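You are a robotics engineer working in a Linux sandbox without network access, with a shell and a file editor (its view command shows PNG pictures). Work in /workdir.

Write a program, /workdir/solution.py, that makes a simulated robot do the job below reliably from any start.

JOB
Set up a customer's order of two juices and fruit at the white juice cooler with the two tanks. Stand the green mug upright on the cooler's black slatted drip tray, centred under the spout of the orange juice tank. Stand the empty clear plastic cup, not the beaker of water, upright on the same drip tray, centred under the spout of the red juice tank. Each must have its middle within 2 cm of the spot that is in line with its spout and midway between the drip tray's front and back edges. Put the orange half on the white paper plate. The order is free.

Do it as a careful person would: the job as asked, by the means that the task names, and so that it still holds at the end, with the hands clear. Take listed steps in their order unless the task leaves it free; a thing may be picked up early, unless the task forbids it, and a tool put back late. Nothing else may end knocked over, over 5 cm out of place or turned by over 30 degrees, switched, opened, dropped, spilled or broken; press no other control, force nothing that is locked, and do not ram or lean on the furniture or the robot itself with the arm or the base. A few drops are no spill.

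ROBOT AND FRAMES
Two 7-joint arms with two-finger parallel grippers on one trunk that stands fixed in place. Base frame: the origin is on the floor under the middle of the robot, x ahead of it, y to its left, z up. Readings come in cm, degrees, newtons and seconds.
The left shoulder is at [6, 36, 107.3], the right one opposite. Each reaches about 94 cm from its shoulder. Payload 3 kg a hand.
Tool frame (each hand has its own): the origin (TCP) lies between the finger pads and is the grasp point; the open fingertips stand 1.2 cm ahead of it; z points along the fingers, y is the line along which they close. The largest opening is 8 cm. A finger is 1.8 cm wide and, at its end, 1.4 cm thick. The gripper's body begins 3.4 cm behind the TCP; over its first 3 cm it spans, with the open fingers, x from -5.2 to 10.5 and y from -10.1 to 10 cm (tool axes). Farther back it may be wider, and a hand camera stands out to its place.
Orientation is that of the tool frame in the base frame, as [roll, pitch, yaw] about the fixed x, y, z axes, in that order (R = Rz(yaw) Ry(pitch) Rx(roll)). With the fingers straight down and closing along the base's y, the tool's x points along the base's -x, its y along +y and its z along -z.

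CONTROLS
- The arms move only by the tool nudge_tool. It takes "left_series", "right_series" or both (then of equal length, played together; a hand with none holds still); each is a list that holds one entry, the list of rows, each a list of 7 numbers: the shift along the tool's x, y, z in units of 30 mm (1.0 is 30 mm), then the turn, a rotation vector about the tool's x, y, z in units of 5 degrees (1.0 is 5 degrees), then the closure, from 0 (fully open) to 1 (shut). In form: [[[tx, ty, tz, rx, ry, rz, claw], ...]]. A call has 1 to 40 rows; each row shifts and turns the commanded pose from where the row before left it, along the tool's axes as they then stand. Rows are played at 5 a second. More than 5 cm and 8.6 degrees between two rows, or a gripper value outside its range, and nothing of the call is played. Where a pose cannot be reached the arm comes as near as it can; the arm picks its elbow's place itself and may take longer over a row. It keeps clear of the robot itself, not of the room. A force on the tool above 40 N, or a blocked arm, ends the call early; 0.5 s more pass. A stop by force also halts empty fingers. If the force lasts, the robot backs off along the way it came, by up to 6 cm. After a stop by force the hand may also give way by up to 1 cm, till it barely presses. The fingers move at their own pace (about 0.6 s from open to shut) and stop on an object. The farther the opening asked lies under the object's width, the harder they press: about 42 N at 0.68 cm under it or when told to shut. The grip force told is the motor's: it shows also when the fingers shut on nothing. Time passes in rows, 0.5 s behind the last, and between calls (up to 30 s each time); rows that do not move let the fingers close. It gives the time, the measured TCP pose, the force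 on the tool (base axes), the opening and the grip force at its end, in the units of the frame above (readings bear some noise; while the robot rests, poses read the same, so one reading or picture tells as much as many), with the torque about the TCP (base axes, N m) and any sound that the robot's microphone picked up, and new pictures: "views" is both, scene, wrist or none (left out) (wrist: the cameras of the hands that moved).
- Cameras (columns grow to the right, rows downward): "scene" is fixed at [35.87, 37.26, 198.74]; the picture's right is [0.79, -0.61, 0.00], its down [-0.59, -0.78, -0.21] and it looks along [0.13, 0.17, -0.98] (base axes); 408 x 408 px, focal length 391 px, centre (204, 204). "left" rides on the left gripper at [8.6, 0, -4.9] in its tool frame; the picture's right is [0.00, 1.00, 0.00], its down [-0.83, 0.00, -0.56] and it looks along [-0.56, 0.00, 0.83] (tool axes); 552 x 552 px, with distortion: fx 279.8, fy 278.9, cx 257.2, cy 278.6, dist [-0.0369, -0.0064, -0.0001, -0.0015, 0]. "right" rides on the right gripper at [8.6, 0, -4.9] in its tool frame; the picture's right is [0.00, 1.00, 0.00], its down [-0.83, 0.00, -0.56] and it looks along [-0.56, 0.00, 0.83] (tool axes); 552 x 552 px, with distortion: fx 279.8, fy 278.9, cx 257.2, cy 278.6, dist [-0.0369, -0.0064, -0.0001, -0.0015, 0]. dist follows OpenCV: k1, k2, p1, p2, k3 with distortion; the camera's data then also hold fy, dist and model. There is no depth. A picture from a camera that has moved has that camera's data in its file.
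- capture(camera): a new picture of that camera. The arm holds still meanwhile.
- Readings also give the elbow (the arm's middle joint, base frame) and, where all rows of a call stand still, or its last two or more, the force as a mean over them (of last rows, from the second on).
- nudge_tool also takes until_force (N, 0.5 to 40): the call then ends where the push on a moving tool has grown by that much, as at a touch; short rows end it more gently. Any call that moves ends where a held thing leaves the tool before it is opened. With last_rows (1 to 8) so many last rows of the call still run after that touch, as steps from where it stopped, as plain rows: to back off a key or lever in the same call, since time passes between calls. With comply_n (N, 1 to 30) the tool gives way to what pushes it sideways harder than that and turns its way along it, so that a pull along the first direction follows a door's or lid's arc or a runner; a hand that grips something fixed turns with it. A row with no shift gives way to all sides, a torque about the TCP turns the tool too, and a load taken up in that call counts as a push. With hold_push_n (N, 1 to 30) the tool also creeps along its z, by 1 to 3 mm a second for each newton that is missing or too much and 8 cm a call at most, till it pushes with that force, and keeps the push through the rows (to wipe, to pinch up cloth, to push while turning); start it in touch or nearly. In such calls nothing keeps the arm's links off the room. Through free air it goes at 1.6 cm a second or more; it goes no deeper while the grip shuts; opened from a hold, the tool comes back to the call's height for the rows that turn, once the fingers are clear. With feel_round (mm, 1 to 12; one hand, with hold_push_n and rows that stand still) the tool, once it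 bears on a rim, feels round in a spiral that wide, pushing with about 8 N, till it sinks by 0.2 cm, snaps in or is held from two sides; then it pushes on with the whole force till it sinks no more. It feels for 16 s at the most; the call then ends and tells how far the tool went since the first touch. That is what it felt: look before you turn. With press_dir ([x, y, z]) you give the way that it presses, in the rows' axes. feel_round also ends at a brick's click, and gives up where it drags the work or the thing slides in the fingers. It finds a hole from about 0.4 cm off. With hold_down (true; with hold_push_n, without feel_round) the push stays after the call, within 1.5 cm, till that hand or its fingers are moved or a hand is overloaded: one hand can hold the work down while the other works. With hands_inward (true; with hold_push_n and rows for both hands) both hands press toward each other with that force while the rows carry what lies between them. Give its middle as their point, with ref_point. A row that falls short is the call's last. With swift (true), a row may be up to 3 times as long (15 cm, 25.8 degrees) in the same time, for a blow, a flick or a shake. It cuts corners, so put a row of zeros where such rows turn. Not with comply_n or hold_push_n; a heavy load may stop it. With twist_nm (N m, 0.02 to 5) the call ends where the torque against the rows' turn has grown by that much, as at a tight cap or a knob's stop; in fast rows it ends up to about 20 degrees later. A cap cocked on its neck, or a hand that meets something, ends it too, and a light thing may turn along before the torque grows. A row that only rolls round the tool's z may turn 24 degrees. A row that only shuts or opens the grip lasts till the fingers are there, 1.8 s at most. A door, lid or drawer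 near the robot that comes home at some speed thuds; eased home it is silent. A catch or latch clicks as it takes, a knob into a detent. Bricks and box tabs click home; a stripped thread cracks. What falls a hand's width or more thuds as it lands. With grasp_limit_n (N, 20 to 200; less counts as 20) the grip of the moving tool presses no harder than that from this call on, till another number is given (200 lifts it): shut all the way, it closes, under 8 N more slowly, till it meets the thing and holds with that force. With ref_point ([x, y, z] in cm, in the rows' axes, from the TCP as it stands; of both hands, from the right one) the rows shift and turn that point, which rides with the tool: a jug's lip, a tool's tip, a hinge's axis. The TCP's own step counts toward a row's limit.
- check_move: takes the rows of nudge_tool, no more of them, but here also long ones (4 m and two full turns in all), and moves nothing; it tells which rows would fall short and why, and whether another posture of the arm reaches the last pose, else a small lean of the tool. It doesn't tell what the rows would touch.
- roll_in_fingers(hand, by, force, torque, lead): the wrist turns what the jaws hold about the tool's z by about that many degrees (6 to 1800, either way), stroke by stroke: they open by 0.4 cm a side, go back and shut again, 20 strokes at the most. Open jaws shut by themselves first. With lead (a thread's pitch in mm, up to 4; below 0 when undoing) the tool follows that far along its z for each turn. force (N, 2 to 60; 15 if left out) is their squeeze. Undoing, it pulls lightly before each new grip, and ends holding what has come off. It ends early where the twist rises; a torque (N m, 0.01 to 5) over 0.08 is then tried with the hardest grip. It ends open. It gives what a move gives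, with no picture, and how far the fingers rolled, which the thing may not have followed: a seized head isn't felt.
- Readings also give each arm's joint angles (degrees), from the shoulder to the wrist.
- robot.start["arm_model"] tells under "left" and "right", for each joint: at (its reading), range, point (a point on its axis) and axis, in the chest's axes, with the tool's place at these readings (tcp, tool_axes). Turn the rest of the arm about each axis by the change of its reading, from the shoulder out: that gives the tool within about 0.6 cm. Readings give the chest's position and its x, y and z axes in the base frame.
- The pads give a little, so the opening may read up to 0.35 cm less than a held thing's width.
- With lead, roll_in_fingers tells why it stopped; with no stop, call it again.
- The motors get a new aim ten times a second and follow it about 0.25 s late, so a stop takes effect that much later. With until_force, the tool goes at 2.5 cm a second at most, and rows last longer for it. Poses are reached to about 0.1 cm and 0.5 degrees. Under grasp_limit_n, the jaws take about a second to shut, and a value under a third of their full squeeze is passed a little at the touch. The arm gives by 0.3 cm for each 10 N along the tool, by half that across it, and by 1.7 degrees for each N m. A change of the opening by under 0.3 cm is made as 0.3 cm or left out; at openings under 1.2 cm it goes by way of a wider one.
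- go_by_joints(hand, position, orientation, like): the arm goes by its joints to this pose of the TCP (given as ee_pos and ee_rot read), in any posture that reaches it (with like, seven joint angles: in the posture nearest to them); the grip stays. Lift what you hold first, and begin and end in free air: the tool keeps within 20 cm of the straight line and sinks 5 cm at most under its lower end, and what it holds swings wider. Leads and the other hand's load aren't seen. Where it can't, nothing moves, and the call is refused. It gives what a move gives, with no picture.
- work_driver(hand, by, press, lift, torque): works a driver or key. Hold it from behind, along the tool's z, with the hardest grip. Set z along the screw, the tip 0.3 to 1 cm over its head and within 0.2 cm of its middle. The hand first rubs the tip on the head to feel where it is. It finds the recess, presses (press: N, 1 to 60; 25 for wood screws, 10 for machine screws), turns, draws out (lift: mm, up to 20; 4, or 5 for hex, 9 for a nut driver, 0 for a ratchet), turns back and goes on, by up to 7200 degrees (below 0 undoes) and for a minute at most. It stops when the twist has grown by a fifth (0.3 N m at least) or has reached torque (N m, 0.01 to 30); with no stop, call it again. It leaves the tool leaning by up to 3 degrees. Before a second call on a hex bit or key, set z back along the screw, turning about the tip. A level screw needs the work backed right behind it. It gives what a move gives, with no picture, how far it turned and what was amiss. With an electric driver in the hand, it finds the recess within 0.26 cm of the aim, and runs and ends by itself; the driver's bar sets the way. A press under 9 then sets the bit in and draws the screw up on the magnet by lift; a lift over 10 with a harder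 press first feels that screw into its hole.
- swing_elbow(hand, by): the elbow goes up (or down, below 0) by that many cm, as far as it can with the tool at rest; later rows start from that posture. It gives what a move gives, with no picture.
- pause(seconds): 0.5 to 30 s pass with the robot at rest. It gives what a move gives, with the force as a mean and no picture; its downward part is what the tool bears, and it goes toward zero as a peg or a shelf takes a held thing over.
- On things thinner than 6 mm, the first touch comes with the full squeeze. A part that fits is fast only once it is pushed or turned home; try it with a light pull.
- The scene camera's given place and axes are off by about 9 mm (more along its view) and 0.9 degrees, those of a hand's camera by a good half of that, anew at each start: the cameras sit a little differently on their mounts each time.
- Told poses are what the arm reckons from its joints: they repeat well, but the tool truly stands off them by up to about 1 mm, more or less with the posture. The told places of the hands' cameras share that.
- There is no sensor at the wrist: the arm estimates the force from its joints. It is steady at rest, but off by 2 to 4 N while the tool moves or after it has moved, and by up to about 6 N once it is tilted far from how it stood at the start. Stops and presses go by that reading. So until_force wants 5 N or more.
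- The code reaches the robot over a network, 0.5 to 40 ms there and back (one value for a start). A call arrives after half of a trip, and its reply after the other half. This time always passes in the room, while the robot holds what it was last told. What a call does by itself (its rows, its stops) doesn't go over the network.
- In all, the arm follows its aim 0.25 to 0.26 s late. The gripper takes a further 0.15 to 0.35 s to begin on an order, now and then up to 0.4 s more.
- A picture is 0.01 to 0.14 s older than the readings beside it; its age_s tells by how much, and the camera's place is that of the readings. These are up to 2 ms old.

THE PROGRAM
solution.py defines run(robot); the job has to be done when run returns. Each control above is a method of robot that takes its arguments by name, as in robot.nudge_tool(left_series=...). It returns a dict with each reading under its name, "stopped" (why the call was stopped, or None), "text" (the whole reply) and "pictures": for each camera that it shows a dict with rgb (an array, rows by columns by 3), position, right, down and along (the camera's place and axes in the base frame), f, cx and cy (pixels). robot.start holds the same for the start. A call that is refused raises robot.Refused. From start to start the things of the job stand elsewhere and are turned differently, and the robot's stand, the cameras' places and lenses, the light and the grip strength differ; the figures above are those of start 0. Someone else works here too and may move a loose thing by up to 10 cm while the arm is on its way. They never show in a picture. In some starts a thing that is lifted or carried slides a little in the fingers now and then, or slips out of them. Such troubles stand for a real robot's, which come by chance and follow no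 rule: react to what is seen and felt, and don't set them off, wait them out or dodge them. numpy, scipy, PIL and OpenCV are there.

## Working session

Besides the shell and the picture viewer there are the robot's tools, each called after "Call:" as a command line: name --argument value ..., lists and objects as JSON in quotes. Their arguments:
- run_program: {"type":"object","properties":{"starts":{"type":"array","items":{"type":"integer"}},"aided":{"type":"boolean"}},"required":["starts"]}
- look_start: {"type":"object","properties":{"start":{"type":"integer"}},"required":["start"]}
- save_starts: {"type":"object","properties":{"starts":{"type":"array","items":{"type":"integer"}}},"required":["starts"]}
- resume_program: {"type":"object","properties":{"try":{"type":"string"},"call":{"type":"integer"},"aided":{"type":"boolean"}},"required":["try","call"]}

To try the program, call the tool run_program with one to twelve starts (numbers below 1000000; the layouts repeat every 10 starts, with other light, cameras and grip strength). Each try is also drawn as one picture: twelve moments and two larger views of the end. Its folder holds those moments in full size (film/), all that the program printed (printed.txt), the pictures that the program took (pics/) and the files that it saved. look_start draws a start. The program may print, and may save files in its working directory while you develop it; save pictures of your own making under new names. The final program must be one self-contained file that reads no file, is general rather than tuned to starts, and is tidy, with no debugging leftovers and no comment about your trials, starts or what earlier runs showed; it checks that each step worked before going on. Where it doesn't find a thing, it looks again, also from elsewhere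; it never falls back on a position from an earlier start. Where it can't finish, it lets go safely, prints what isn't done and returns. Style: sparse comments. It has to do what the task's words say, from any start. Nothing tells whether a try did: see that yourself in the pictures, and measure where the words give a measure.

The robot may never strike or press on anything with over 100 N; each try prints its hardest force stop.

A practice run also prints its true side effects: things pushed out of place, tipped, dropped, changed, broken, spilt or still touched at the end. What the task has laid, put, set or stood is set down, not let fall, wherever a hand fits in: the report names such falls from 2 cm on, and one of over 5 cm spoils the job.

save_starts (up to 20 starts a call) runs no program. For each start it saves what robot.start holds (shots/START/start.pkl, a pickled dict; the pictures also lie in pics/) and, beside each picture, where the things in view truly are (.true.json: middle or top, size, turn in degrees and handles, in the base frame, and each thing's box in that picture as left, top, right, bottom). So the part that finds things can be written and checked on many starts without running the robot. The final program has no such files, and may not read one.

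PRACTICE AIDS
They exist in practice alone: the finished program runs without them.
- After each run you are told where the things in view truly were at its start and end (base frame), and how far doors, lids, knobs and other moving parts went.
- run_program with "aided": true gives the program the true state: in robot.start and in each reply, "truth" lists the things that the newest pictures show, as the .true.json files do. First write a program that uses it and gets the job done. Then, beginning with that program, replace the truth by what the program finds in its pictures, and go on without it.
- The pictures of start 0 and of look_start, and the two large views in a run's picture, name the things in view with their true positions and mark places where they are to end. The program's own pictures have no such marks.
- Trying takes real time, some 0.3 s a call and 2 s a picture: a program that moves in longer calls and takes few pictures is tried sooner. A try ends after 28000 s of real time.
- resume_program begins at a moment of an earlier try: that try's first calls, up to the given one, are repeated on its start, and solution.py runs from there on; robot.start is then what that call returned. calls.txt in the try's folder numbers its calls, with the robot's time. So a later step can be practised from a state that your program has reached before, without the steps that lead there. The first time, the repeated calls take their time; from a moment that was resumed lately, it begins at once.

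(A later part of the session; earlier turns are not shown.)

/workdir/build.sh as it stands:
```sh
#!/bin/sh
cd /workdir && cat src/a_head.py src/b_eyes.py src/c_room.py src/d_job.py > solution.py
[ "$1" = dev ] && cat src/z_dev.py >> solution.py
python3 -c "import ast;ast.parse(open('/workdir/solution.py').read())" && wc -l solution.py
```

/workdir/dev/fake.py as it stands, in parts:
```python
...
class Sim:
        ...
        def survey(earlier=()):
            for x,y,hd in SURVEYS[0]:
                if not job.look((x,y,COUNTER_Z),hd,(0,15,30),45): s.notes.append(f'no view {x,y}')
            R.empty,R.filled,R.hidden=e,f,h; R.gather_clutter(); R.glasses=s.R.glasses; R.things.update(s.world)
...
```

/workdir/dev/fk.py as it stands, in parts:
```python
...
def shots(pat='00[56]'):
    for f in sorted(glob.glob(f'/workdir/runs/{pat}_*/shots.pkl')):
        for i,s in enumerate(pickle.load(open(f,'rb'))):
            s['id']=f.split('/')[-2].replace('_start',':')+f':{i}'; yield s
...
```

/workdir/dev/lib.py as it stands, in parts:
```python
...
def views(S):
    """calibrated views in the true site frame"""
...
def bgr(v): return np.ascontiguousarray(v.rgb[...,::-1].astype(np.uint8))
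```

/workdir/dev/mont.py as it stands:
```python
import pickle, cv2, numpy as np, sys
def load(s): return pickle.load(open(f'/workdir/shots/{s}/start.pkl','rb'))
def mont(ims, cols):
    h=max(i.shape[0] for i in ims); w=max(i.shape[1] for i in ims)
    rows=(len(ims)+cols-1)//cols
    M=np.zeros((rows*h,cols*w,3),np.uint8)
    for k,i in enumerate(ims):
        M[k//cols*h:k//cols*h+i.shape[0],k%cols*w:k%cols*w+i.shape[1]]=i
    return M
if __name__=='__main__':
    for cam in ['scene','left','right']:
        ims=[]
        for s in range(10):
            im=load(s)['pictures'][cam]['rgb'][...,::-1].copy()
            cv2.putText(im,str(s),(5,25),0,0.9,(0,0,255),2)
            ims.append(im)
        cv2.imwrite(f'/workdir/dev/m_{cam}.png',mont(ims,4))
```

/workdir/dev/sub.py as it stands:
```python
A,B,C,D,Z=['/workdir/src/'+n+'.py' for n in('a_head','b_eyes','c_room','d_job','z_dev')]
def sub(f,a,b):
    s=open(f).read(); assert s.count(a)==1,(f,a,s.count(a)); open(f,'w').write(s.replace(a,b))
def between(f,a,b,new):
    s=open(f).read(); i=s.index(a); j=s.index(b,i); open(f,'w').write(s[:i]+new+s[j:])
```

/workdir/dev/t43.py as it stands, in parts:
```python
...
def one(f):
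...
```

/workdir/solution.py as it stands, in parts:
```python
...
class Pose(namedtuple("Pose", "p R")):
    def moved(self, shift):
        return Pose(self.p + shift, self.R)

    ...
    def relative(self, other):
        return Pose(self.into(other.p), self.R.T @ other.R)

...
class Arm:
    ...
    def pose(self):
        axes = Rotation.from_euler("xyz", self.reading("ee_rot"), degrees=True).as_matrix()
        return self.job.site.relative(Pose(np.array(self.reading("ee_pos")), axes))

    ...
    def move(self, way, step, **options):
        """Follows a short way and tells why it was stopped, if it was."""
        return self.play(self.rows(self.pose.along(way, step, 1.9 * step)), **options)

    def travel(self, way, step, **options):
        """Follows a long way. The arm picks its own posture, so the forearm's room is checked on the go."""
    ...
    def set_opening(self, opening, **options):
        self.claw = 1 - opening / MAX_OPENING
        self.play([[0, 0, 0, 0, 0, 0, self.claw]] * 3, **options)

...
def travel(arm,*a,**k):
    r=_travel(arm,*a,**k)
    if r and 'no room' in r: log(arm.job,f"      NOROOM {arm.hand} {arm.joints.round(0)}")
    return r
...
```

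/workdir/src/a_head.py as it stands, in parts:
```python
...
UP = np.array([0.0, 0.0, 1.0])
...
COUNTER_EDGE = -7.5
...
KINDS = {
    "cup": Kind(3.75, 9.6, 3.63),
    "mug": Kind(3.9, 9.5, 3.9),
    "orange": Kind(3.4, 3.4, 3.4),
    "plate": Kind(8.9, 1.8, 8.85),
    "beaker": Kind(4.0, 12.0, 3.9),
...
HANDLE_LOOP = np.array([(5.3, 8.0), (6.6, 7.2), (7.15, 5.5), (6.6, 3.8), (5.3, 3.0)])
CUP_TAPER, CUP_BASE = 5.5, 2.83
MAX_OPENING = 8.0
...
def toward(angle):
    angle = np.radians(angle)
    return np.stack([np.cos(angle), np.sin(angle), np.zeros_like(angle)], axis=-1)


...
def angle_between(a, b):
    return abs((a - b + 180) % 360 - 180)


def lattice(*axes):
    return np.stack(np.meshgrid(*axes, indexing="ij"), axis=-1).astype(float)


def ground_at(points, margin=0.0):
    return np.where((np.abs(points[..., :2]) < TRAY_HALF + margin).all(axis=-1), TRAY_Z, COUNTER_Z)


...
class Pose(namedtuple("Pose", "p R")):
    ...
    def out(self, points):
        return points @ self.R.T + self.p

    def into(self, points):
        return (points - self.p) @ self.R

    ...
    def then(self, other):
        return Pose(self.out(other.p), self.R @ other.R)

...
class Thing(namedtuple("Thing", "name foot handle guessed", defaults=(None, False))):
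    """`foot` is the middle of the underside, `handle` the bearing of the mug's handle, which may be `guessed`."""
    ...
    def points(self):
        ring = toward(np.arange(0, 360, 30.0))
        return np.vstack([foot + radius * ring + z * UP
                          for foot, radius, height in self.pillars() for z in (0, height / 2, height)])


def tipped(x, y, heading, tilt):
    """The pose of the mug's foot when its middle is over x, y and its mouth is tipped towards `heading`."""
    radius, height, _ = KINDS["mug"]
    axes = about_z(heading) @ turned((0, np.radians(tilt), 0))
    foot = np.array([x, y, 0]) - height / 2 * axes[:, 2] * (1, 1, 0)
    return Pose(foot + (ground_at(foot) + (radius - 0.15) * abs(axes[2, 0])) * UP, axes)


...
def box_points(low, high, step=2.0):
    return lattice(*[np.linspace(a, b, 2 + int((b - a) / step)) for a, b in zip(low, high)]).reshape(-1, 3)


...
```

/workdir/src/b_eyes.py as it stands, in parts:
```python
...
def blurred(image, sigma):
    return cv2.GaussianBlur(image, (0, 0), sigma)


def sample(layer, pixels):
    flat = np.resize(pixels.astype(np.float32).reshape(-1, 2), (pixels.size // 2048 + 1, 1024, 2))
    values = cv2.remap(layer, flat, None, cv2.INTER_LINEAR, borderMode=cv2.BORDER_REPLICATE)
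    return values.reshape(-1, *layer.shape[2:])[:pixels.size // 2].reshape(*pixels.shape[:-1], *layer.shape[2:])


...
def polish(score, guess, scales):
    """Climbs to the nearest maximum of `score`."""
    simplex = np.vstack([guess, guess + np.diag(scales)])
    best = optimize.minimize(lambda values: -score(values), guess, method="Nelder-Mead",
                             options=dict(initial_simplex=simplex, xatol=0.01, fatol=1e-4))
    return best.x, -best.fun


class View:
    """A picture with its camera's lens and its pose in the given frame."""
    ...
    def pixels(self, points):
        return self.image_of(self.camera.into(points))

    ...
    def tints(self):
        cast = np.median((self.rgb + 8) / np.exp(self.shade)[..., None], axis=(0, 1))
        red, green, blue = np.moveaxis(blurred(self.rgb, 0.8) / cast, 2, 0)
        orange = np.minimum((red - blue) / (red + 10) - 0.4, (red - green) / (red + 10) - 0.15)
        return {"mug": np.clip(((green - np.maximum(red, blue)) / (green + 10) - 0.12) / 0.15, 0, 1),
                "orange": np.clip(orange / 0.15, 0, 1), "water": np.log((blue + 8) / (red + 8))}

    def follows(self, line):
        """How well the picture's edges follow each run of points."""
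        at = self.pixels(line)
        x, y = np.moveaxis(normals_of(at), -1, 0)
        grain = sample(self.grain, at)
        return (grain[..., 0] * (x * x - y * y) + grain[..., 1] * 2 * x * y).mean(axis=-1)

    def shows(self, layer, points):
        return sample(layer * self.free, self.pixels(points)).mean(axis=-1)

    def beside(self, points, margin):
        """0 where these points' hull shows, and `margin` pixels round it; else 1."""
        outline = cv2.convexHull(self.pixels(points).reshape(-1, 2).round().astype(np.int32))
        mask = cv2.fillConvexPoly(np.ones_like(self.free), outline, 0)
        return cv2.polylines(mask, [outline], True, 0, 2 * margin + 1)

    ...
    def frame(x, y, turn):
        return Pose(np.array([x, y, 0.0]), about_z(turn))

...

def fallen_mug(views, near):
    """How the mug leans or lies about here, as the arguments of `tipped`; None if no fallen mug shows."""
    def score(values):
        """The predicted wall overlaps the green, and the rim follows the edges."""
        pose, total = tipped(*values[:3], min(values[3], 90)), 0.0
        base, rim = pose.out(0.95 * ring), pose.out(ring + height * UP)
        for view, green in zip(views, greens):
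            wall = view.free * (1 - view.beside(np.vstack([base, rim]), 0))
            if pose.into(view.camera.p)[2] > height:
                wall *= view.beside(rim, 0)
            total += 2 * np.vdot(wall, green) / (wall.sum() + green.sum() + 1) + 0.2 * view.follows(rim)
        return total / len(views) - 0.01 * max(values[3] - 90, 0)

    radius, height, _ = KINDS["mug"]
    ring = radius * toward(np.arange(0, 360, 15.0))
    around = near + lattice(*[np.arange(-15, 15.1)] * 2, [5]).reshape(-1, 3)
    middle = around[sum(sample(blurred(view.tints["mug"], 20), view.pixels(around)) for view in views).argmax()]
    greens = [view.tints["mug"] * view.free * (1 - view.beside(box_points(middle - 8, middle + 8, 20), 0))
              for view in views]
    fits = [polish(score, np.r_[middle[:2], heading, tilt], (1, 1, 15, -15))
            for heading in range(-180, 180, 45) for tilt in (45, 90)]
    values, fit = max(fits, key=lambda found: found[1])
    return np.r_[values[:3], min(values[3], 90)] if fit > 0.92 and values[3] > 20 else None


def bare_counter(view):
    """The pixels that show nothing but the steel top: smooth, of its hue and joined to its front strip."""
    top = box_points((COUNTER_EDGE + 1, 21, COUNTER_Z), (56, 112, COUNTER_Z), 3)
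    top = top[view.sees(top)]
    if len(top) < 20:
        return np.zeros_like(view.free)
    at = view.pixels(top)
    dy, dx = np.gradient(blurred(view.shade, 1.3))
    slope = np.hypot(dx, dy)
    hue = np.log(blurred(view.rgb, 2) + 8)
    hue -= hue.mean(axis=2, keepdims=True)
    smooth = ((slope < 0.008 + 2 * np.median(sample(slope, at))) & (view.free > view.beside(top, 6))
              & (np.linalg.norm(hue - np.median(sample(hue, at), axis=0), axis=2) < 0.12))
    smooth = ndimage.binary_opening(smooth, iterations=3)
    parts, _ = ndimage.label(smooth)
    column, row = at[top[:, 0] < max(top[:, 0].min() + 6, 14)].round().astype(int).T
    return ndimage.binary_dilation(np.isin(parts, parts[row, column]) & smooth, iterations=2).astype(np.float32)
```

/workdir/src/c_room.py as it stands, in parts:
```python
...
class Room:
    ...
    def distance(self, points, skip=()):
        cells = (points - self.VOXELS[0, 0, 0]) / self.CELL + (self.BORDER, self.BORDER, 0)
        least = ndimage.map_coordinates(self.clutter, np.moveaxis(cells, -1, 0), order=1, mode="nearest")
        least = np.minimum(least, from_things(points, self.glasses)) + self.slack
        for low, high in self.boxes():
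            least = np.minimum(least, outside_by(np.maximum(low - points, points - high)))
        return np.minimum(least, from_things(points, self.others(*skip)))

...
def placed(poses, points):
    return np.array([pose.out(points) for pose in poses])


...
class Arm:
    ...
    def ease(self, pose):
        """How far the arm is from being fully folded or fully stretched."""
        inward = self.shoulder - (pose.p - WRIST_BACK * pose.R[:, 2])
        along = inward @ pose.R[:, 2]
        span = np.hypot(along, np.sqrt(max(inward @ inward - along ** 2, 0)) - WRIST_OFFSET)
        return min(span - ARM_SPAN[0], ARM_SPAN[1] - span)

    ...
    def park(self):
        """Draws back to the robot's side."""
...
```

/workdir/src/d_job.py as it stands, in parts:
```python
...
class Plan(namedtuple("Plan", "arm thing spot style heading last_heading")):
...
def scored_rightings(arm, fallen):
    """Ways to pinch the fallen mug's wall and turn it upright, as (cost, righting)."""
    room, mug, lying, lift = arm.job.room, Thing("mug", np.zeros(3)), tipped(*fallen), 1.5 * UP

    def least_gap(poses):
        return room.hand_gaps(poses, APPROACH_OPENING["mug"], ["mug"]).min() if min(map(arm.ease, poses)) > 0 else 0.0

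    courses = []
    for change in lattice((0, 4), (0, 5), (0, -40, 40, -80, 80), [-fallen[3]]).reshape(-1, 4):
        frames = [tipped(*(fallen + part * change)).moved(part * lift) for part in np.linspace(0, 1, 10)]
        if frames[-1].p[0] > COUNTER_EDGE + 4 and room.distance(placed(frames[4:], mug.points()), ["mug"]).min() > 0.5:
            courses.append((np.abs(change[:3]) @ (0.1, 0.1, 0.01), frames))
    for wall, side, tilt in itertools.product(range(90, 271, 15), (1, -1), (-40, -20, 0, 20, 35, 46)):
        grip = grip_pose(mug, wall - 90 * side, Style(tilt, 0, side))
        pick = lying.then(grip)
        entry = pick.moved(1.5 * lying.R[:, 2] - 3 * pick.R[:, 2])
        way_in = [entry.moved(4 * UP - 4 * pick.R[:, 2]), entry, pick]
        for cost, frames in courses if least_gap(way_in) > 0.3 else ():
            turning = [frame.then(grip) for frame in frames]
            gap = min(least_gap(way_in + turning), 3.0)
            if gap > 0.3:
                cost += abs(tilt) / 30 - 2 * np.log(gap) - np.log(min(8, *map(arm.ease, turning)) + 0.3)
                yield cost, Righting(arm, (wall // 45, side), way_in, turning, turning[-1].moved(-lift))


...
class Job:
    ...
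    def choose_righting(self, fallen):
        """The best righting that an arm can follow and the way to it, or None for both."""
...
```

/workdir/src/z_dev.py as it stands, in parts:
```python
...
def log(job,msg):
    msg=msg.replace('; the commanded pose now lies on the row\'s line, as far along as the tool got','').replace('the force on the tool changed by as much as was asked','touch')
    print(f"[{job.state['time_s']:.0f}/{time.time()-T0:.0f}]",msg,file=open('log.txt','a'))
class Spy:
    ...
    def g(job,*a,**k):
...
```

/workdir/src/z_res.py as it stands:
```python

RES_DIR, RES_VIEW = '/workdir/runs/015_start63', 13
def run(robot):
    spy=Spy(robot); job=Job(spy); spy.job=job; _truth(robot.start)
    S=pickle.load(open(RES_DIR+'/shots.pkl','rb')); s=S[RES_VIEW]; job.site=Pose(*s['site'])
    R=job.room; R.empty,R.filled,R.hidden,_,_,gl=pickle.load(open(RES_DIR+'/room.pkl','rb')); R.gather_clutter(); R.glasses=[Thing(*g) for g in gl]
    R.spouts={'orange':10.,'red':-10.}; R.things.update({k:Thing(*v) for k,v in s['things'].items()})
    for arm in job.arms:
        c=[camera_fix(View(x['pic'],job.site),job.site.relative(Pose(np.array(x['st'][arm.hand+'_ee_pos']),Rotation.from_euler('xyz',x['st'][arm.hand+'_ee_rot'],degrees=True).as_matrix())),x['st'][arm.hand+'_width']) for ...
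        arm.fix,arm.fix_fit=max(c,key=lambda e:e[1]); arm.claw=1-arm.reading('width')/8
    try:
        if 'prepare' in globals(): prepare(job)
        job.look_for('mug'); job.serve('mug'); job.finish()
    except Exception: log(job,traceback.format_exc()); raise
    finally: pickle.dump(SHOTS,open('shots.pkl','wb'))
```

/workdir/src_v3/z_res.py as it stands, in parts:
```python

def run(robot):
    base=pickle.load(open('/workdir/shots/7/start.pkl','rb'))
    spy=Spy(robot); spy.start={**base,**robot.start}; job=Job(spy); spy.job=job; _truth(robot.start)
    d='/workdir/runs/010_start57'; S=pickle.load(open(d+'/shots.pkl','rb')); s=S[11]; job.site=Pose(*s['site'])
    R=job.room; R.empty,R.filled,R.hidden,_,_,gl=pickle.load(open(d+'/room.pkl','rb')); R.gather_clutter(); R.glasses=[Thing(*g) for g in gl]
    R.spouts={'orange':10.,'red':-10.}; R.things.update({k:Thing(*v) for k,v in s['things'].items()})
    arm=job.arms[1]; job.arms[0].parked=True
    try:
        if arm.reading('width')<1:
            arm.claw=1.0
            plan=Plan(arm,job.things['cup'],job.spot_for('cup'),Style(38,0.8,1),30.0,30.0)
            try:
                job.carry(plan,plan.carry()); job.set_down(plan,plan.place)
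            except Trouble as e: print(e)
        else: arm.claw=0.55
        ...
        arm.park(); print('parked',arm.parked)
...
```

```bash
cd /workdir; cut -c1-210 runs/024_start63/log.txt | sed -n 9,32p
```

```text
[144/296]   look([ 1.9 26.5 83. ], -25, (10, 25, 0), 40) -> view2
[144/296]   update(mug, view2) -> None now [ 1.86 26.46 80.  ] h -95.0 miss 17.09
[144/316]   choose_righting([  -2.9   25.9 -116.3   87.7]) -> (<R left (3, 1) [-2.7 22.5 87.1] z [ 0.86  0.33 -0.39] -> [-0.  27.9 87.9]>, (P[ -9.4  25.2 103.6], P[-9.4 18.8 93.9]))
[144/318]       left 3 rows -> [ -9.4  31.7 113.3] w 3.61 F [-0.9, 1.4, 1.2]  
[152/325]       left 12 rows -> [-9.4 18.7 93.8] w 3.61 F [0.5, 1.7, -1.5]  
[155/336]       left 16 rows -> [-2.7 22.5 87.1] w 3.61 F [-2.0, 0.8, 0.5]  
[160/341]       left 3 rows -> [-2.7 22.5 87.2] w 0.59 F [-0.7, 1.2, 1.9]  
[162/354]       left 23 rows -> [-1.  25.8 91.2] w 0.59 F [-0.6, 2.7, -2.8]  
[167/364]       left 14 rows -> [-0.  27.9 89.4] w 0.56 F [-2.0, 1.8, -1.3]  
[170/368]       left 9 rows -> [ 0.  27.9 88.6] w 0.56 F [-1.7, 1.4, 0.2] stopped in row 5 (left hand): touch 
[172/371]       left 6 rows -> [-0.1 27.9 88.6] w 0.56 F [-1.9, 0.9, -0.7] stopped in row 3 (left hand): touch 
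[173/371]   lower -> 0.71
[173/374]       left 3 rows -> [-0.1 27.9 88.6] w 3.58 F [-1.5, 0.9, 1.4]  
[175/378]       left 5 rows -> [-0.1 27.9 93.1] w 3.58 F [-1.4, 0.0, -0.1]  
[176/378]   stand_up(<R left (3, 1) [-2.7 22.5 87.1] z [ 0.86  0.33 -0.39] -> [-0.  27.9 87.9]>, (P[ -9.4  25.2 103.6], P[-9.4 18.8 93.9])) -> None
[176/385]       left 10 rows -> [ -8.9  26.  103.2] w 3.58 F [-0.6, 3.1, -0.9]  
[179/386]     look([-2.9 25.9 83. ], 0, (10, 25, 0), 28) -> view3
[179/386]     update(mug, view3) -> 0.35 now [-2.77 25.64 80.  ] h -60.0 miss 16.43
[179/386]   look_for(mug) -> None
[179/386] look_for(mug) -> None
[179/402]       left 20 rows -> [-38.8  95.3 118. ] w 3.58 F [-1.3, 1.1, 2.7]  
[186/403]     choose(mug) -> (<right mug [-2.8 25.6 80. ] h -60.0 (30, 1, False) 30.0->30.0>, (P[-23.6  -6.4 108.4], P[-6.2 27.7 98.9]))
[186/405]       right 3 rows -> [-40.9 -40.6 118. ] w 3.64 F [0.7, -0.3, -0.6]  
[187/412]       right 10 rows -> [-23.6  -6.4 108.4] w 3.64 F [0.0, 0.9, -1.0]  
```

View /workdir/runs/024_start63/film.png

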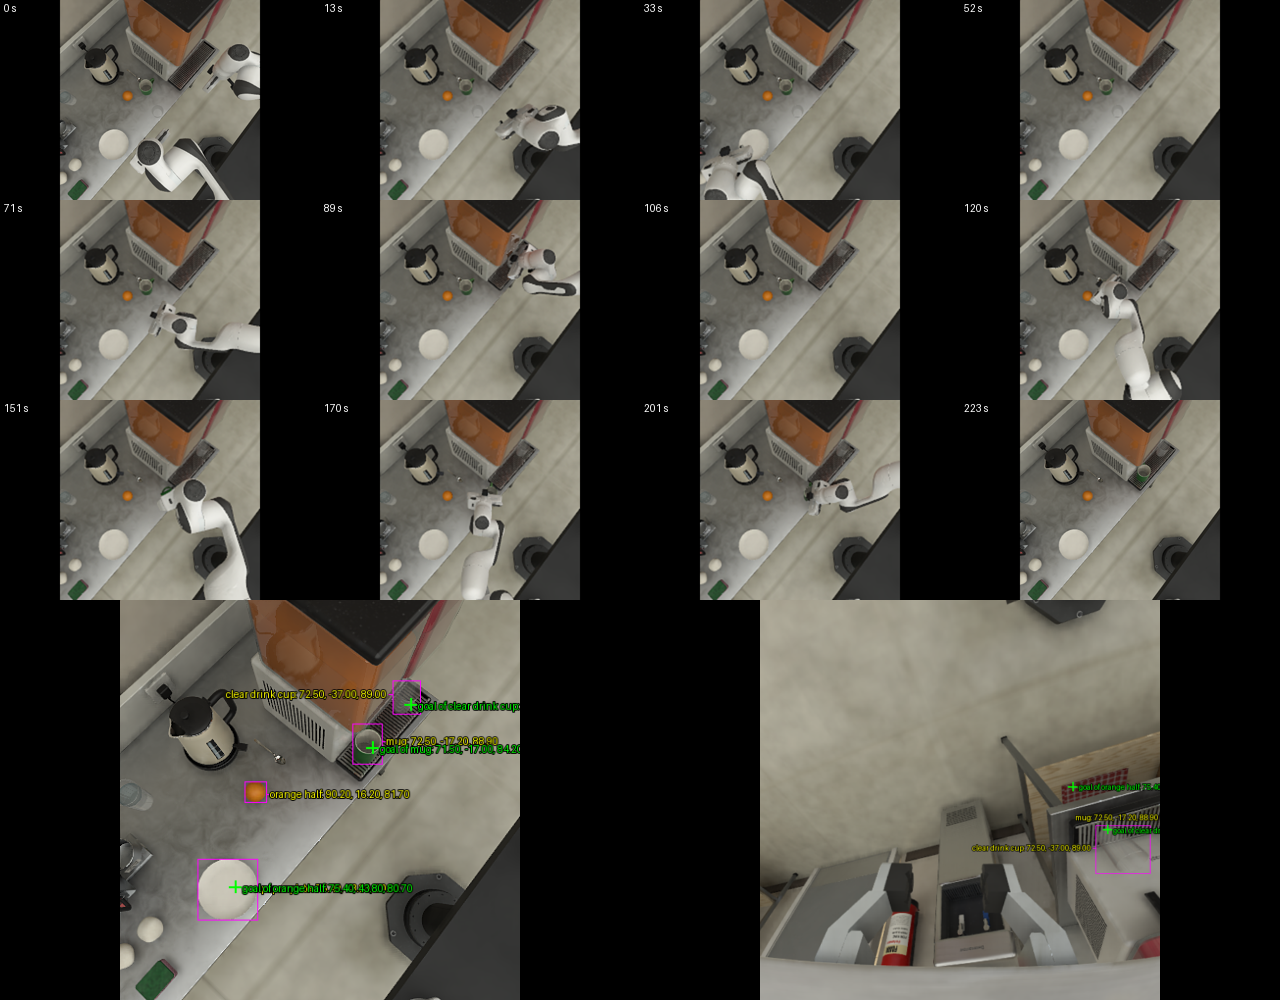

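```bash
cd /workdir/dev; cat > t47.py <<'E'
from fake import *
np.set_printoptions(precision=0,suppress=True,linewidth=200)
rng=np.random.default_rng(int(sys.argv[1]))
for L in range(int(sys.argv[1]),10,2):
    s=Sim(L,rng,shake=0); job=s.job; job.survey()
    for a in job.arms: a.park()
    job.things['cup']=Thing('cup',np.array([0,-10,84.2])); res=[]
    while len(res)<6:
        tray=len(res)==5
        f=np.array([rng.uniform(-3,4),rng.uniform(25,36),rng.uniform(-180,180),rng.choice([40,90,90])])
        if tray: f=np.array([rng.uniform(-1,1),rng.uniform(8,14),rng.choice([-90,90])+rng.uniform(-10,10),90])
        if job.room.distance(tipped(*f).out(Thing('mug',np.zeros(3)).points())+.3*UP,['mug']).min()<0: continue
        job.things['mug']=Thing('mug',np.r_[f[:2],ground_at(f)],f[2],True); t=time.time()
        r,w=job.choose_righting(f); res.append(f"{f}{'ok' if r else 'NONE'} {time.time()-t:.0f}s")
    print(L,' | '.join(res),flush=True)
E
export OMP_NUM_THREADS=1; timeout 570 python3 t47.py 0 > /tmp/a0 2>&1 & timeout 570 python3 t47.py 1 > /tmp/a1 2>&1; wait; cat /tmp/a0 /tmp/a1
```

```text
0 [   1.   28. -165.   40.]ok 12s | [ 3. 35. 38. 40.]ok 16s | [  2.  31. 157.  40.]ok 18s | [  -3.   34. -168.   90.]ok 6s | [  2.  27. 131.  40.]ok 19s | [-1. 12. 92. 90.]NONE 0s
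2 [ -0.  36. 173.  90.]ok 4s | [ 2. 32. 68. 90.]ok 3s | [-2. 33.  9. 90.]ok 1s | [ -1.  30. 140.  40.]ok 16s | [ -0.  31. -64.  90.]NONE 0s | [-1. 12. 82. 90.]NONE 0s
4 [  3.  34. -94.  90.]NONE 0s | [  -3.   29. -126.   90.]ok 4s | [  0.  34. -97.  90.]ok 1s | [  -0.   27. -147.   40.]ok 18s | [ 1. 28. 62. 90.]ok 2s | [  0.  14. -81.  90.]NONE 0s
6 [ 0. 30. 43. 90.]ok 2s | [  4.  35. -14.  90.]NONE 0s | [  0.  31. 103.  90.]ok 4s | [-0. 33. 76. 90.]ok 3s | [ -2.  33. 154.  90.]ok 14s | [ 1.  9. 99. 90.]NONE 1s
8 [ 3. 34. -7. 40.]ok 2s | [  3.  35. -84.  40.]ok 6s | [  1.  30. 155.  90.]ok 3s | [   2.   32. -170.   40.]ok 17s | [ 2. 25. 93. 40.]ok 10s | [ -1.  10. -81.  90.]NONE 0s
1 [   1.   35. -128.   90.]ok 3s | [ -1.  30. 118.  90.]ok 6s | [  -0.   31. -170.   90.]ok 7s | [  1.  29. 104.  90.]ok 3s | [  -1.   30. -132.   90.]ok 3s | [ -0.  11. -81.  90.]NONE 0s
3 [  2.  31. -80.  90.]NONE 0s | [-2. 36.  6. 40.]ok 4s | [ 1. 34. 41. 40.]ok 7s | [ 3. 25. 10. 90.]NONE 0s | [ -3.  32. 127.  90.]ok 7s | [ 0. 13. 83. 90.]NONE 0s
5 [  3.  33. 103.  90.]ok 3s | [   3.   27. -151.   40.]ok 14s | [  3.  34. 136.  40.]ok 30s | [  2.  34. -79.  90.]NONE 0s | [  1.  34. 167.  40.]ok 31s | [  0.   8. -87.  90.]NONE 0s
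7 [  3.  34. 139.  40.]ok 36s | [  -1.   33. -104.   90.]ok 3s | [  3.  26. 117.  90.]ok 4s | [-0. 28. 69. 40.]ok 35s | [  -2.   29. -178.   90.]ok 18s | [-0. 12. 89. 90.]NONE 1s
9 [  3.  32. 112.  90.]ok 3s | [  -1.   31. -109.   90.]ok 1s | [  -1.   28. -154.   90.]ok 5s | [-1. 33. 71. 90.]ok 3s | [-0. 30. 59. 40.]ok 17s | [-0. 11. 87. 90.]NONE 1s
```

```bash
cd /workdir/dev; python3 - <<'E'
from sub import *
sub(D,'''        if frames[-1].p[0] > COUNTER_EDGE + 4 and room.distance(placed(frames[4:], mug.points()), ["mug"]).min() > 0.5:
''','''        if frames[-1].p[0] > COUNTER_EDGE + 4 and room.distance(placed(frames[4:], mug.points()), ["mug"]).min() > 0.3:
''')
sub(D,'''        for cost, frames in courses if least_gap(way_in) > 0.3 else ():
            turning = [frame.then(grip) for frame in frames]
            gap = min(least_gap(way_in + turning), 3.0)
''','''        gap_in = least_gap(way_in)
        for cost, frames in courses if gap_in > 0.3 else ():
            turning = [frame.then(grip) for frame in frames]
            gap = min(gap_in, least_gap(turning[1::2]), 3.0)
''')
sub(D,'''                cost += abs(tilt) / 30 - 2 * np.log(gap) - np.log(min(8, *map(arm.ease, turning)) + 0.3)
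''','''                cost += abs(tilt) / 30 - 2 * np.log(gap) - np.log(min(8, arm.ease(pick), arm.ease(turning[-1])) + 0.3)
''')
E
export OMP_NUM_THREADS=1; timeout 570 python3 t47.py 0 > /tmp/a0 2>&1 & timeout 570 python3 t47.py 1 > /tmp/a1 2>&1; wait; cat /tmp/a0 /tmp/a1 | awk -F'|' '{print $NF}' | tr '\n' ' '; cat /tmp/a0 /tmp/a1 | grep -o NONE | wc -l; cd ..; grep -n "pick_up(<.*mug\|carry(<.*mug" runs/021_start15[069]/log.txt | cut -c1-150
```

```text
 [-1. 12. 92. 90.]NONE 0s  [-1. 12. 82. 90.]NONE 0s  [  0.  14. -81.  90.]NONE 0s  [ 1.  9. 99. 90.]NONE 1s  [ -1.  10. -81.  90.]NONE 0s  [ -0.  11. -81.  90.]NONE 0s  [ 0. 13. 83. 90.]NONE 0s  [  0.   8. -87.  90.]NONE 0s  [-0. 12. 89. 90.]NONE 1s  [-0. 11. 87. 90.]NONE 0s 16
runs/021_start150/log.txt:63:[112/332]   pick_up(<left mug [13.4 40.9 80. ] h -90.0 (30, 1, False) 15.0->30.0>) -> None
runs/021_start150/log.txt:68:[126/377]   carry(<left mug [13.4 40.9 80. ] h -90.0 (30, 1, False) 15.0->30.0>, [25]) -> None
runs/021_start156/log.txt:63:[138/373]   pick_up(<left mug [11.5 46.  80. ] h -90.0 (30, 1, False) 15.0->30.0>) -> None
runs/021_start156/log.txt:68:[153/422]   carry(<left mug [11.5 46.  80. ] h -90.0 (30, 1, False) 15.0->30.0>, [27]) -> None
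runs/021_start159/log.txt:53:[98/261]   pick_up(<left mug [ 1.3 52.9 80. ] h -90.0 (30, 1, False) 15.0->30.0>) -> None
runs/021_start159/log.txt:58:[115/317]   carry(<left mug [ 1.3 52.9 80. ] h -90.0 (30, 1, False) 15.0->30.0>, [30]) -> None
```

```bash
cd /workdir; awk '$2>=95 && $2<=100' runs/021_start159/calls.txt | tr '\n' ';'; grep -n "view1[0-4]" runs/021_start159/log.txt | cut -c1-120; sed -i "s#^RES_DIR.*#RES_DIR, RES_VIEW, LAY = '/workdir/runs/021_start159', 12, 75.#" src/z_res.py; cat >> src/z_res.py <<'E'
def prepare(job):
    arm=job.arms[0]; arm.claw=1.0; m=job.things['mug']
    f0=tipped(*m.foot[:2],LAY,0); grip=f0.relative(arm.pose); goal=np.array([3.,34.])
    way=[f0.moved(2*UP).then(grip), tipped(*goal,LAY,0).moved(2*UP).then(grip)]+[tipped(*goal,LAY,t).moved(1.0*UP).then(grip) for t in range(10,61,10)]
    print(arm.travel(way,2.0))
    arm.set_opening(3.6); arm.move([arm.pose.moved(5*tipped(*goal,LAY,60).R[:,2]),arm.pose.moved(5*tipped(*goal,LAY,60).R[:,2]+8*UP)],1.5)
    job.things['mug']=m._replace(foot=np.r_[goal,80.])
E
./build.sh dev; cat src/z_res.py >> solution.py
```

```text
52 96.4 s nudge_tool;53 98.0 s nudge_tool;54 99.1 s nudge_tool;41:[78/215]   update(cup, view10, 5.00) -> 0.03 now [ 2.000e-02 -1.002e+01  8.420e+01] h None miss 0.03
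48:[90/243]     update(mug, view11) -> 0.45 now [ 1.25 52.94 80.  ] h -90.0 miss 43.16
64:[121/336]   update(mug, view13, 5.00) -> 0.14 now [-0.2  10.78 84.2 ] h -80.0 miss 1.10
71:[134/368]     update(orange, view14) -> 0.28 now [23.16 68.05 80.  ] h None miss 15.75
1675 solution.py
```

Call:
resume_program --try "021_start159" --call 53

```text
start 159: the program ran to its end; ended at 171 s after 45 calls; force stops 0; side effects: tea mug tipped; picture: runs/025_start159/film.png
truly, at the start (base frame, cm): mug middle [68.8, 29.1, 84.7], turned -90.0 degrees; left juice cooler drip tray top [66.5, -12.0, 84.2], turned -90.0 degrees; clear drink cup middle [68.7, 3.1, 84.8], turned 11.0 degrees; right juice cooler drip tray top [66.5, -32.0, 84.2], turned -90.0 degrees; orange half middle [90.5, 45.5, 81.7], turned -124.0 degrees; paper plate middle [75.1, 48.6, 80.9], turned -88.0 degrees; left juice cooler paddle middle [70.6, -12.0, 103.6], turned to -0.0 degrees (shut 0.0, open 22.0); right juice cooler paddle middle [70.6, -32.0, 103.6], turned to -0.0 degrees (shut 0.0, open 22.0)
truly, at the end (base frame, cm): mug middle [73.4, 17.8, 85.2], turned -10.0 degrees; left juice cooler drip tray top [66.5, -12.0, 84.2], turned -90.0 degrees; clear drink cup middle [66.5, -32.1, 89.0], turned 40.0 degrees; right juice cooler drip tray top [66.5, -32.0, 84.2], turned -90.0 degrees; orange half middle [90.5, 45.5, 81.7], turned -124.0 degrees; paper plate middle [75.1, 48.6, 80.9], turned -88.0 degrees
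truly, parts that move: left juice cooler paddle turns from 0 (shut) to 22 (open) degrees: -0 at the start, -0 to -0 on the way, -0 at the end; right juice cooler paddle turns from 0 (shut) to 22 (open) degrees: -0 at the start, -0 to -0 on the way, -0 at the end; kettle lid turns from 0 (shut) to 82 (open) degrees: -0 at the start, -0 to -0 on the way, -0 at the end; kettle switch turns from 0 (shut) to 14 (open) degrees: 0 at the start, 0 to 0 on the way, 0 at the end; bun steamer power switch turns from -24 (shut) to 24 (open) degrees: -24 at the start, -24 to -24 on the way, -24 at the end; bun steamer door turns from 0 (shut) to 110 (open) degrees: 0 at the start, 0 to 0 on the way, 0 at the end
None
Standing the fallen mug up.
The mug has fallen over and could not be stood up.
Done: the cup is under the red juice's spout.
Not done: the mug is not under the orange juice's spout.
Not done: the orange is not on the plate.
```

```bash
cd /workdir; cut -c1-210 runs/025_start159/log.txt | sed -n 5,50p; cd dev; cat > t48.py <<'E'
from lib import *
S=pickle.load(open(f'/workdir/runs/{sys.argv[1]}/shots.pkl','rb'))
cv2.imwrite('/tmp/tipped.png',cv2.resize(mont([s['pic']['rgb'][...,::-1] for s in S[:6]],3),None,fx=.7,fy=.7))
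E
python3 t48.py 025_start159
```

```text
[105/249]       left 5 rows -> [ 2.5 38.7 86.8] w 0.6 F [-0.7, -1.9, -2.1]  
[107/254]       left 4 rows -> [ 2.5 38.7 85.6] w 0.6 F [-1.6, 0.1, -1.4]  
[108/258]       left 3 rows -> [ 2.5 38.7 85.5] w 3.6 F [-0.5, 1.6, 1.9]  
[110/267]       left 10 rows -> [ 3.5 42.8 96. ] w 3.6 F [-1.0, -0.7, -0.4]  
[112/272]       right 2 rows -> [-33.9 -46.4 118. ] w 3.54 F [0.0, 0.8, 0.6]  
[114/279]       left 8 rows -> [ -2.8  34.1 103.1] w 3.6 F [0.0, -1.5, -0.5]  
[116/281]   look([ 3. 34. 83.], 0, (10, 25, 0), 28) -> view0
[116/281]   update(mug, view0) -> None now [ 3. 34. 80.] h -90.0 miss 24.55
[116/287]       left 4 rows -> [ -8.4  28.7 113.3] w 3.6 F [-1.1, -2.1, -0.1]  
[118/288]   look([ 3. 34. 83.], 25, (10, 25, 0), 40) -> view1
[118/288]   update(mug, view1) -> None now [ 3. 34. 80.] h -90.0 miss 24.55
[118/296]       left 8 rows -> [ -8.3  39.1 113.2] w 3.6 F [-0.6, 0.3, 1.8]  
[120/298]   look([ 3. 34. 83.], -25, (10, 25, 0), 40) -> view2
[120/298]   update(mug, view2) -> None now [ 3. 34. 80.] h -90.0 miss 24.55
[120/317]   choose_righting([   4.6   37.2 -100.7   88.9]) -> (<R left (3, 1) [ 6.4 33.6 86.4] z [ 0.63  0.58 -0.52] -> [ 7.5 39.1 87.9]>, (P[ -3.3  33.6 103.6], P[ 1.8 28.1 94.1]))
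[120/321]       left 3 rows -> [ -8.3  39.2 113.2] w 3.6 F [-1.0, 0.1, 1.3]  
[127/327]       left 6 rows -> [ -3.2  33.7 103.6] w 3.6 F [0.3, -0.8, 1.3]  
[128/332]       left 6 rows -> [ 1.8 28.1 94.1] w 3.6 F [-1.3, -1.9, -0.6]  
[130/347]       left 16 rows -> [ 6.4 33.7 86.4] w 3.6 F [0.7, -1.6, -1.4]  
[135/352]       left 3 rows -> [ 6.4 33.7 86.4] w 0.0 F [-0.1, -1.4, -1.9]  
[137/356]       left 3 rows -> [ 6.4 33.7 86.3] w 3.6 F [0.0, -1.3, -1.8]  
[138/365]       left 12 rows -> [ 1.7 28.  94. ] w 3.6 F [1.7, -0.1, -0.3]  
[141/365]   stand_up(<R left (3, 1) [ 6.4 33.6 86.4] z [ 0.63  0.58 -0.52] -> [ 7.5 39.1 87.9]>, (P[ -3.3  33.6 103.6], P[ 1.8 28.1 94.1])) -> None
[141/376]       left 13 rows -> [-14.   33.2 103.2] w 3.6 F [2.4, -3.8, 0.1]  
[145/385]       left 10 rows -> [ -1.4  37.1 103. ] w 3.6 F [-1.4, -1.0, 1.0]  
[147/386]     look([ 4.6 37.2 83. ], 0, (10, 25, 0), 28) -> view3
[147/386]     update(mug, view3) -> None now [ 4.59 37.16 80.  ] h -100.72215068163877? miss 27.86
[147/392]       left 4 rows -> [ -6.8  32.  113.2] w 3.6 F [0.6, -0.7, 0.2]  
[150/393]     look([ 4.6 37.2 83. ], 25, (10, 25, 0), 40) -> view4
[150/393]     update(mug, view4) -> None now [ 4.59 37.16 80.  ] h -100.72215068163877? miss 27.86
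[150/401]       left 8 rows -> [ -6.7  42.4 113.3] w 3.6 F [-0.5, 0.6, 2.0]  
[152/402]     look([ 4.6 37.2 83. ], -25, (10, 25, 0), 40) -> view5
[152/402]     update(mug, view5) -> None now [ 4.59 37.16 80.  ] h -100.72215068163877? miss 27.86
[152/407]     choose_righting([  5.2  40.  -98.2  90. ]) -> (None, None)
[152/407]   look_for(mug) -> None
[152/407] look_for(mug) -> None
[152/407] look_for(mug) -> None
[152/431]       left 10 rows -> [-27.3  76.1 116.9] w 3.6 F [0.4, -1.2, 1.5]  
[160/438]       left 4 rows -> [-35.6  89.7 118. ] w 3.6 F [1.4, -1.5, -0.1]  
[162/444]       UNWIND left [-141.1, 69.8, 127.7, 124.3, -50.7, 106.3, 16.1] -> [-123.0, 48.9, 101.6, 125.6, -39.9, 99.7, 5.8] 
[165/449]       UNWIND left [-123.0, 48.9, 101.6, 125.6, -39.9, 99.7, 5.8] -> [-102.3, 27.9, 73.4, 126.8, -28.8, 93.2, -4.5] 
[166/454]       UNWIND left [-102.3, 27.9, 73.4, 126.8, -28.8, 93.2, -4.5] -> [-81.2, 11.0, 45.4, 127.5, -20.4, 88.6, -12.4] 
[168/458]       UNWIND left [-81.2, 11.0, 45.4, 127.5, -20.4, 88.6, -12.4] -> [-64.8, -7.4, 21.8, 128.6, -11.4, 83.0, -20.5] 
[170/463]       UNWIND left [-64.8, -7.4, 21.8, 128.6, -11.4, 83.0, -20.5] -> [-47.1, -26.9, -3.2, 129.7, -1.4, 77.2, -29.8] 
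```

View /tmp/tipped.png

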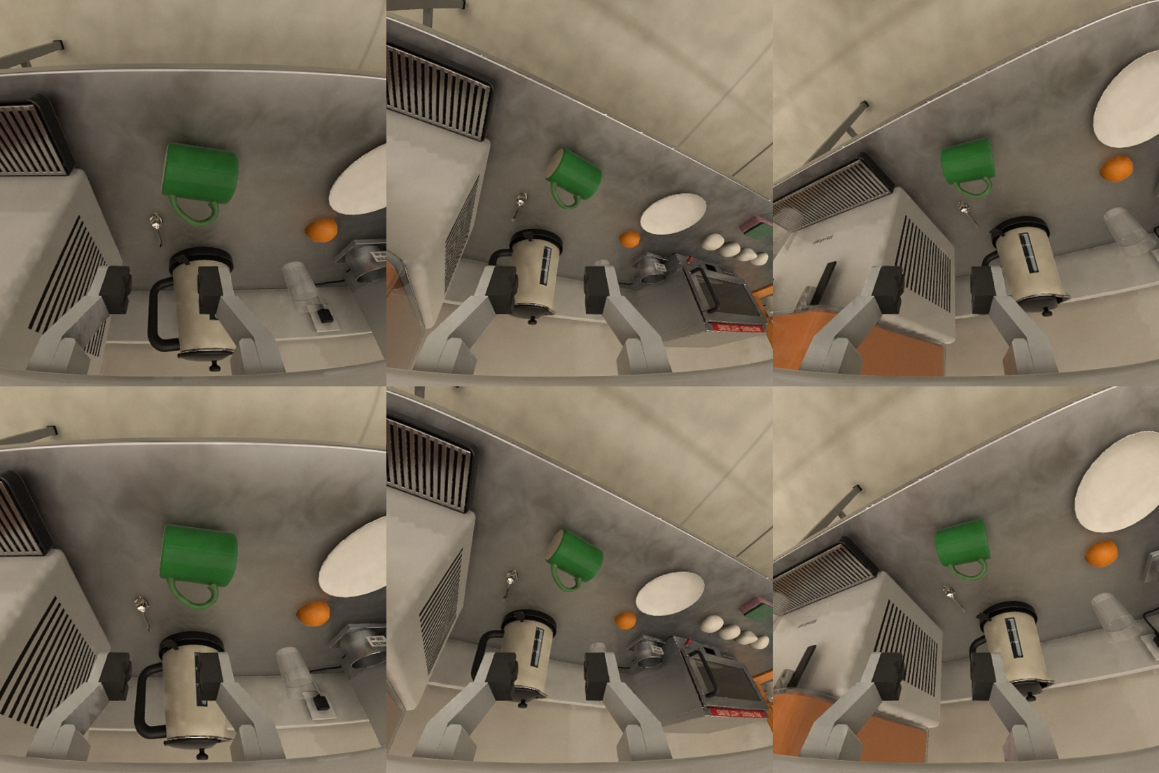

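```bash
cd /workdir/dev; cat > t49.py <<'E'
from lib import *
ims=[]
for run,idx,f in (('025_start159',(0,1,2,4),(4.6,37.2)),('024_start63',(0,1,2),(-2.9,25.9)),('023_start207',(0,),(-2.4,27))):
    S=pickle.load(open(f'/workdir/runs/{run}/shots.pkl','rb'))
    for i in idx:
        v=View(S[i]['pic'],Pose(*S[i]['site'])); c=v.pixels(np.r_[f,84.]).astype(int)
        ims.append(cv2.resize(cv2.getRectSubPix(bgr(v),(150,150),tuple(map(float,c))),(320,320),interpolation=cv2.INTER_CUBIC))
cv2.imwrite('/tmp/z.png',np.clip(mont(ims,4)*1.4,0,255))
E
python3 t49.py
```

```text
[ WARN:0@0.614] global loadsave.cpp:1063 imwrite_ Unsupported depth image for selected encoder is fallbacked to CV_8U.
```

View /tmp/z.png

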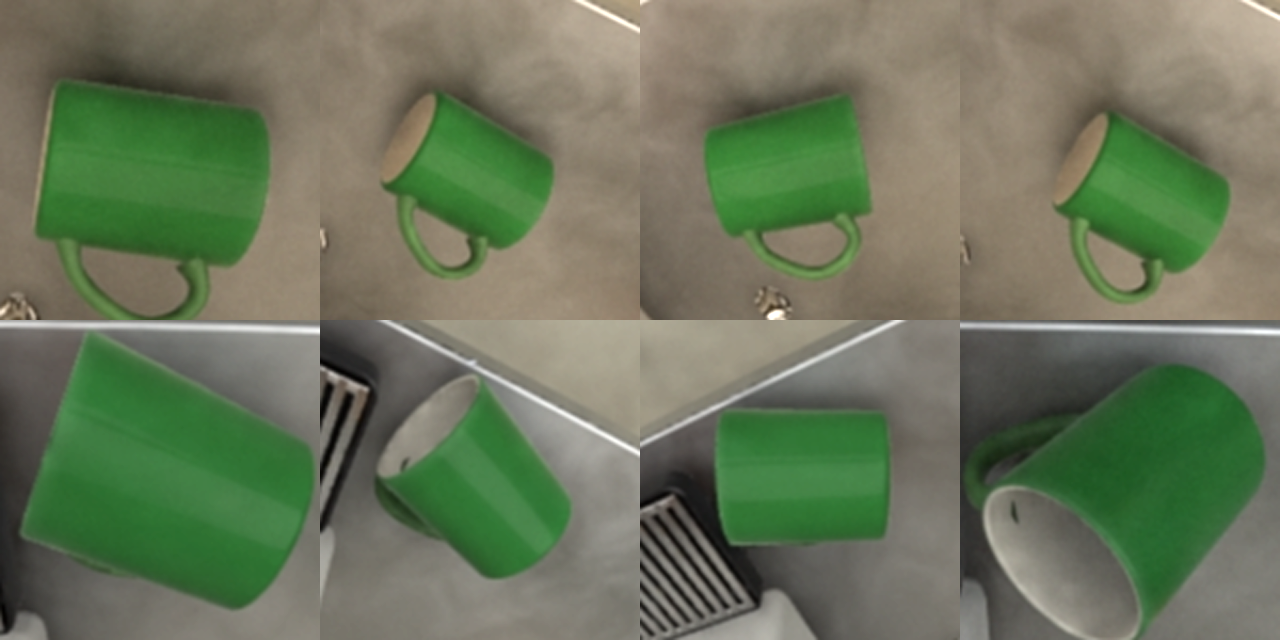

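```bash
cd /workdir/dev; cat > t50.py <<'E'
from lib import *
def disc(v,P,z): return v.shows(v.tints['water'],P.out(np.vstack([r*toward(np.arange(0,360,30.))+z*UP for r in (1,2.3)]))[None])[0]
for run,idx,f in (('025_start159',(1,),(4.6,37.2,-100.7,88.9)),('025_start159',(4,),(5.2,40,-98.2,90)),('024_start63',(1,),(-2.9,25.9,-116.3,87.7)),('023_start207',(0,1,2),(-2.4,27,-77.4,40))):
    S=pickle.load(open(f'/workdir/runs/{run}/shots.pkl','rb'))
    for i in idx:
        v=View(S[i]['pic'],Pose(*S[i]['site'])); print(run,i,round(disc(v,tipped(*f),9.5),3))
o=[]
for f in sorted(glob.glob('/workdir/runs/02[01]_*/shots.pkl')):
    S=pickle.load(open(f,'rb')); k=[s for s in S if s['tag']=='approach mug']
    if k:
        s=k[0]; v=View(s['pic'],Pose(*s['site'])); o.append(round(float(disc(v,Pose(s['things']['mug'][1],np.eye(3)),9.5)),2))
print(sorted(o))
E
python3 t50.py
```

```text
025_start159 1 -0.101
025_start159 4 -0.102
024_start63 1 -0.026
023_start207 0 -0.036
023_start207 1 -0.027
023_start207 2 -0.017
[-0.07, -0.07, -0.06, -0.06, -0.06, -0.06, -0.06, -0.06, -0.05, -0.05, -0.05, -0.05, -0.05, -0.05, -0.04, -0.04, -0.04, -0.04, -0.04, -0.04, -0.04, -0.03, -0.02, 0.0]
```

```bash
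cd /workdir/dev; python3 - <<'E'
from sub import *
between(B,'def fallen_mug(views, near):','def bare_counter(view):','''def fallen_mug(views, near):
    """How the mug leans or lies about here, as the arguments of `tipped`; None if no fallen mug shows."""
    def score(values):
        """The wall overlaps the green, and the pale ends follow the edges; the underside is the smaller one."""
        pose, total = tipped(*values[:3], min(values[3], 90)), 0.0
        rings = pose.out(shape)
        for view, green in zip(views, greens):
            wall, eye = view.free * (1 - view.beside(rings, 0)), pose.into(view.camera.p)[2]
            if not 0 < eye < KINDS["mug"].height:
                wall *= view.beside(rings[0 if eye <= 0 else -1], 0)
            total += 2 * np.vdot(wall, green) / (wall.sum() + green.sum() + 1)
            total += 0.2 * view.follows(rings[[0, -1]]).sum()
        return total / len(views) - 0.01 * max(values[3] - 90, 0)

    shape = np.array([radius * toward(np.arange(0, 360, 15.0)) + z * UP for radius, z in MUG_RINGS])
    around = near + lattice(*[np.arange(-15, 15.1)] * 2, [5]).reshape(-1, 3)
    middle = around[sum(sample(blurred(view.tints["mug"], 20), view.pixels(around)) for view in views).argmax()]
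    greens = [view.tints["mug"] * view.free * (1 - view.beside(box_points(middle - 8, middle + 8, 20), 0))
              for view in views]
    fits = [polish(score, np.r_[middle[:2], heading, tilt], (1, 1, 15, -15))
            for heading in range(-180, 180, 45) for tilt in (45, 90)]
    values, fit = max(fits, key=lambda found: found[1])
    return np.r_[values[:3], min(values[3], 90)] if fit > 0.92 and values[3] > 20 else None


''')
sub(A,'CUP_TAPER, CUP_BASE','MUG_RINGS = ((3.4, 0.0), (3.8, 0.5), (3.9, 9.4), (3.8, 9.5))\nCUP_TAPER, CUP_BASE')
E
cat > t51.py <<'E'
from lib import *
import lib
_pol=lib.polish; got=[]
def pol(*a):
    r=_pol(*a); got.append(r); return r
def vs_of(run,idx,src):
    S=pickle.load(open(f'/workdir/runs/{run}/shots.pkl','rb')); S0=pickle.load(open(f'/workdir/runs/{src}/shots.pkl','rb'))[:9]
    return views(S0+[S[i] for i in idx])[9:]
cases=[(vs_of('025_start159',(0,1,2),'021_start159'),(4.6,37.2),79),(vs_of('025_start159',(3,4,5),'021_start159'),(5,40),82),(vs_of('024_start63',(0,1,2),'015_start63'),(-3,26),-116),(vs_of('023_start207',(0,1,2),'021_start207'),(-2.4,27),-77)]
lib.polish=pol
for rings in eval(sys.argv[1]):
    lib.MUG_RINGS=rings; print(rings)
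    for vs,near,h in cases:
        got.clear(); f=fallen_mug(vs,np.r_[near,80.])
        right=max([g for g in got if angle_between(g[0][2],h)<60],key=lambda g:g[1]); wrong=max([g for g in got if angle_between(g[0][2],h)>120],key=lambda g:g[1])
        print('  ',right[0].round(1),round(right[1],3),'| flipped',wrong[0].round(1),round(wrong[1],3))
E
OMP_NUM_THREADS=1 python3 t51.py "[((3.4,0),(3.8,.5),(3.9,9.4),(3.8,9.5)),((3.25,0),(3.7,.4),(3.9,9.5),(3.85,9.5)),((3.1,0),(3.6,.4),(3.9,9.5),(3.85,9.5))]"
```

```text
((3.4, 0), (3.8, 0.5), (3.9, 9.4), (3.8, 9.5))
   [ 4.7 37.4 81.4 89. ] 1.129 | flipped [  4.7  37.5 -99.2  90. ] 1.1
   [ 5.3 40.1 81.1 89.8] 1.136 | flipped [  5.4  40.1 -98.3  90. ] 1.111
   [  -2.9   26.  -115.8   89.4] 1.15 | flipped [-2.9 26.1 64.9 90. ] 1.131
   [ -2.5  27.  -77.5  40.1] 1.188 | flipped [ -2.1  28.5 137.6  89.8] 0.897
((3.25, 0), (3.7, 0.4), (3.9, 9.5), (3.85, 9.5))
   [ 4.7 37.4 80.9 88.9] 1.13 | flipped [  4.6  37.5 -96.8  90. ] 1.088
   [ 5.3 40.1 81.  90. ] 1.136 | flipped [  5.2  40.2 -97.8  90. ] 1.096
   [  -2.9   26.  -115.5   89.3] 1.145 | flipped [-2.9 26.  64.2 90. ] 1.121
   [ -2.6  27.  -76.3  40.4] 1.178 | flipped [ -2.2  28.4 137.7  89.9] 0.897
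((3.1, 0), (3.6, 0.4), (3.9, 9.5), (3.85, 9.5))
   [ 4.7 37.4 80.6 88.7] 1.13 | flipped [  4.7  37.5 -98.2  89.8] 1.076
   [ 5.3 40.1 80.8 89.9] 1.134 | flipped [  5.2  40.2 -97.1  90. ] 1.085
   [  -2.9   26.1 -114.8   89.5] 1.14 | flipped [-2.9 26.1 64.6 90. ] 1.115
   [ -2.7  27.2 -74.7  42.6] 1.173 | flipped [ -2.2  28.5 138.1  89.8] 0.897
```

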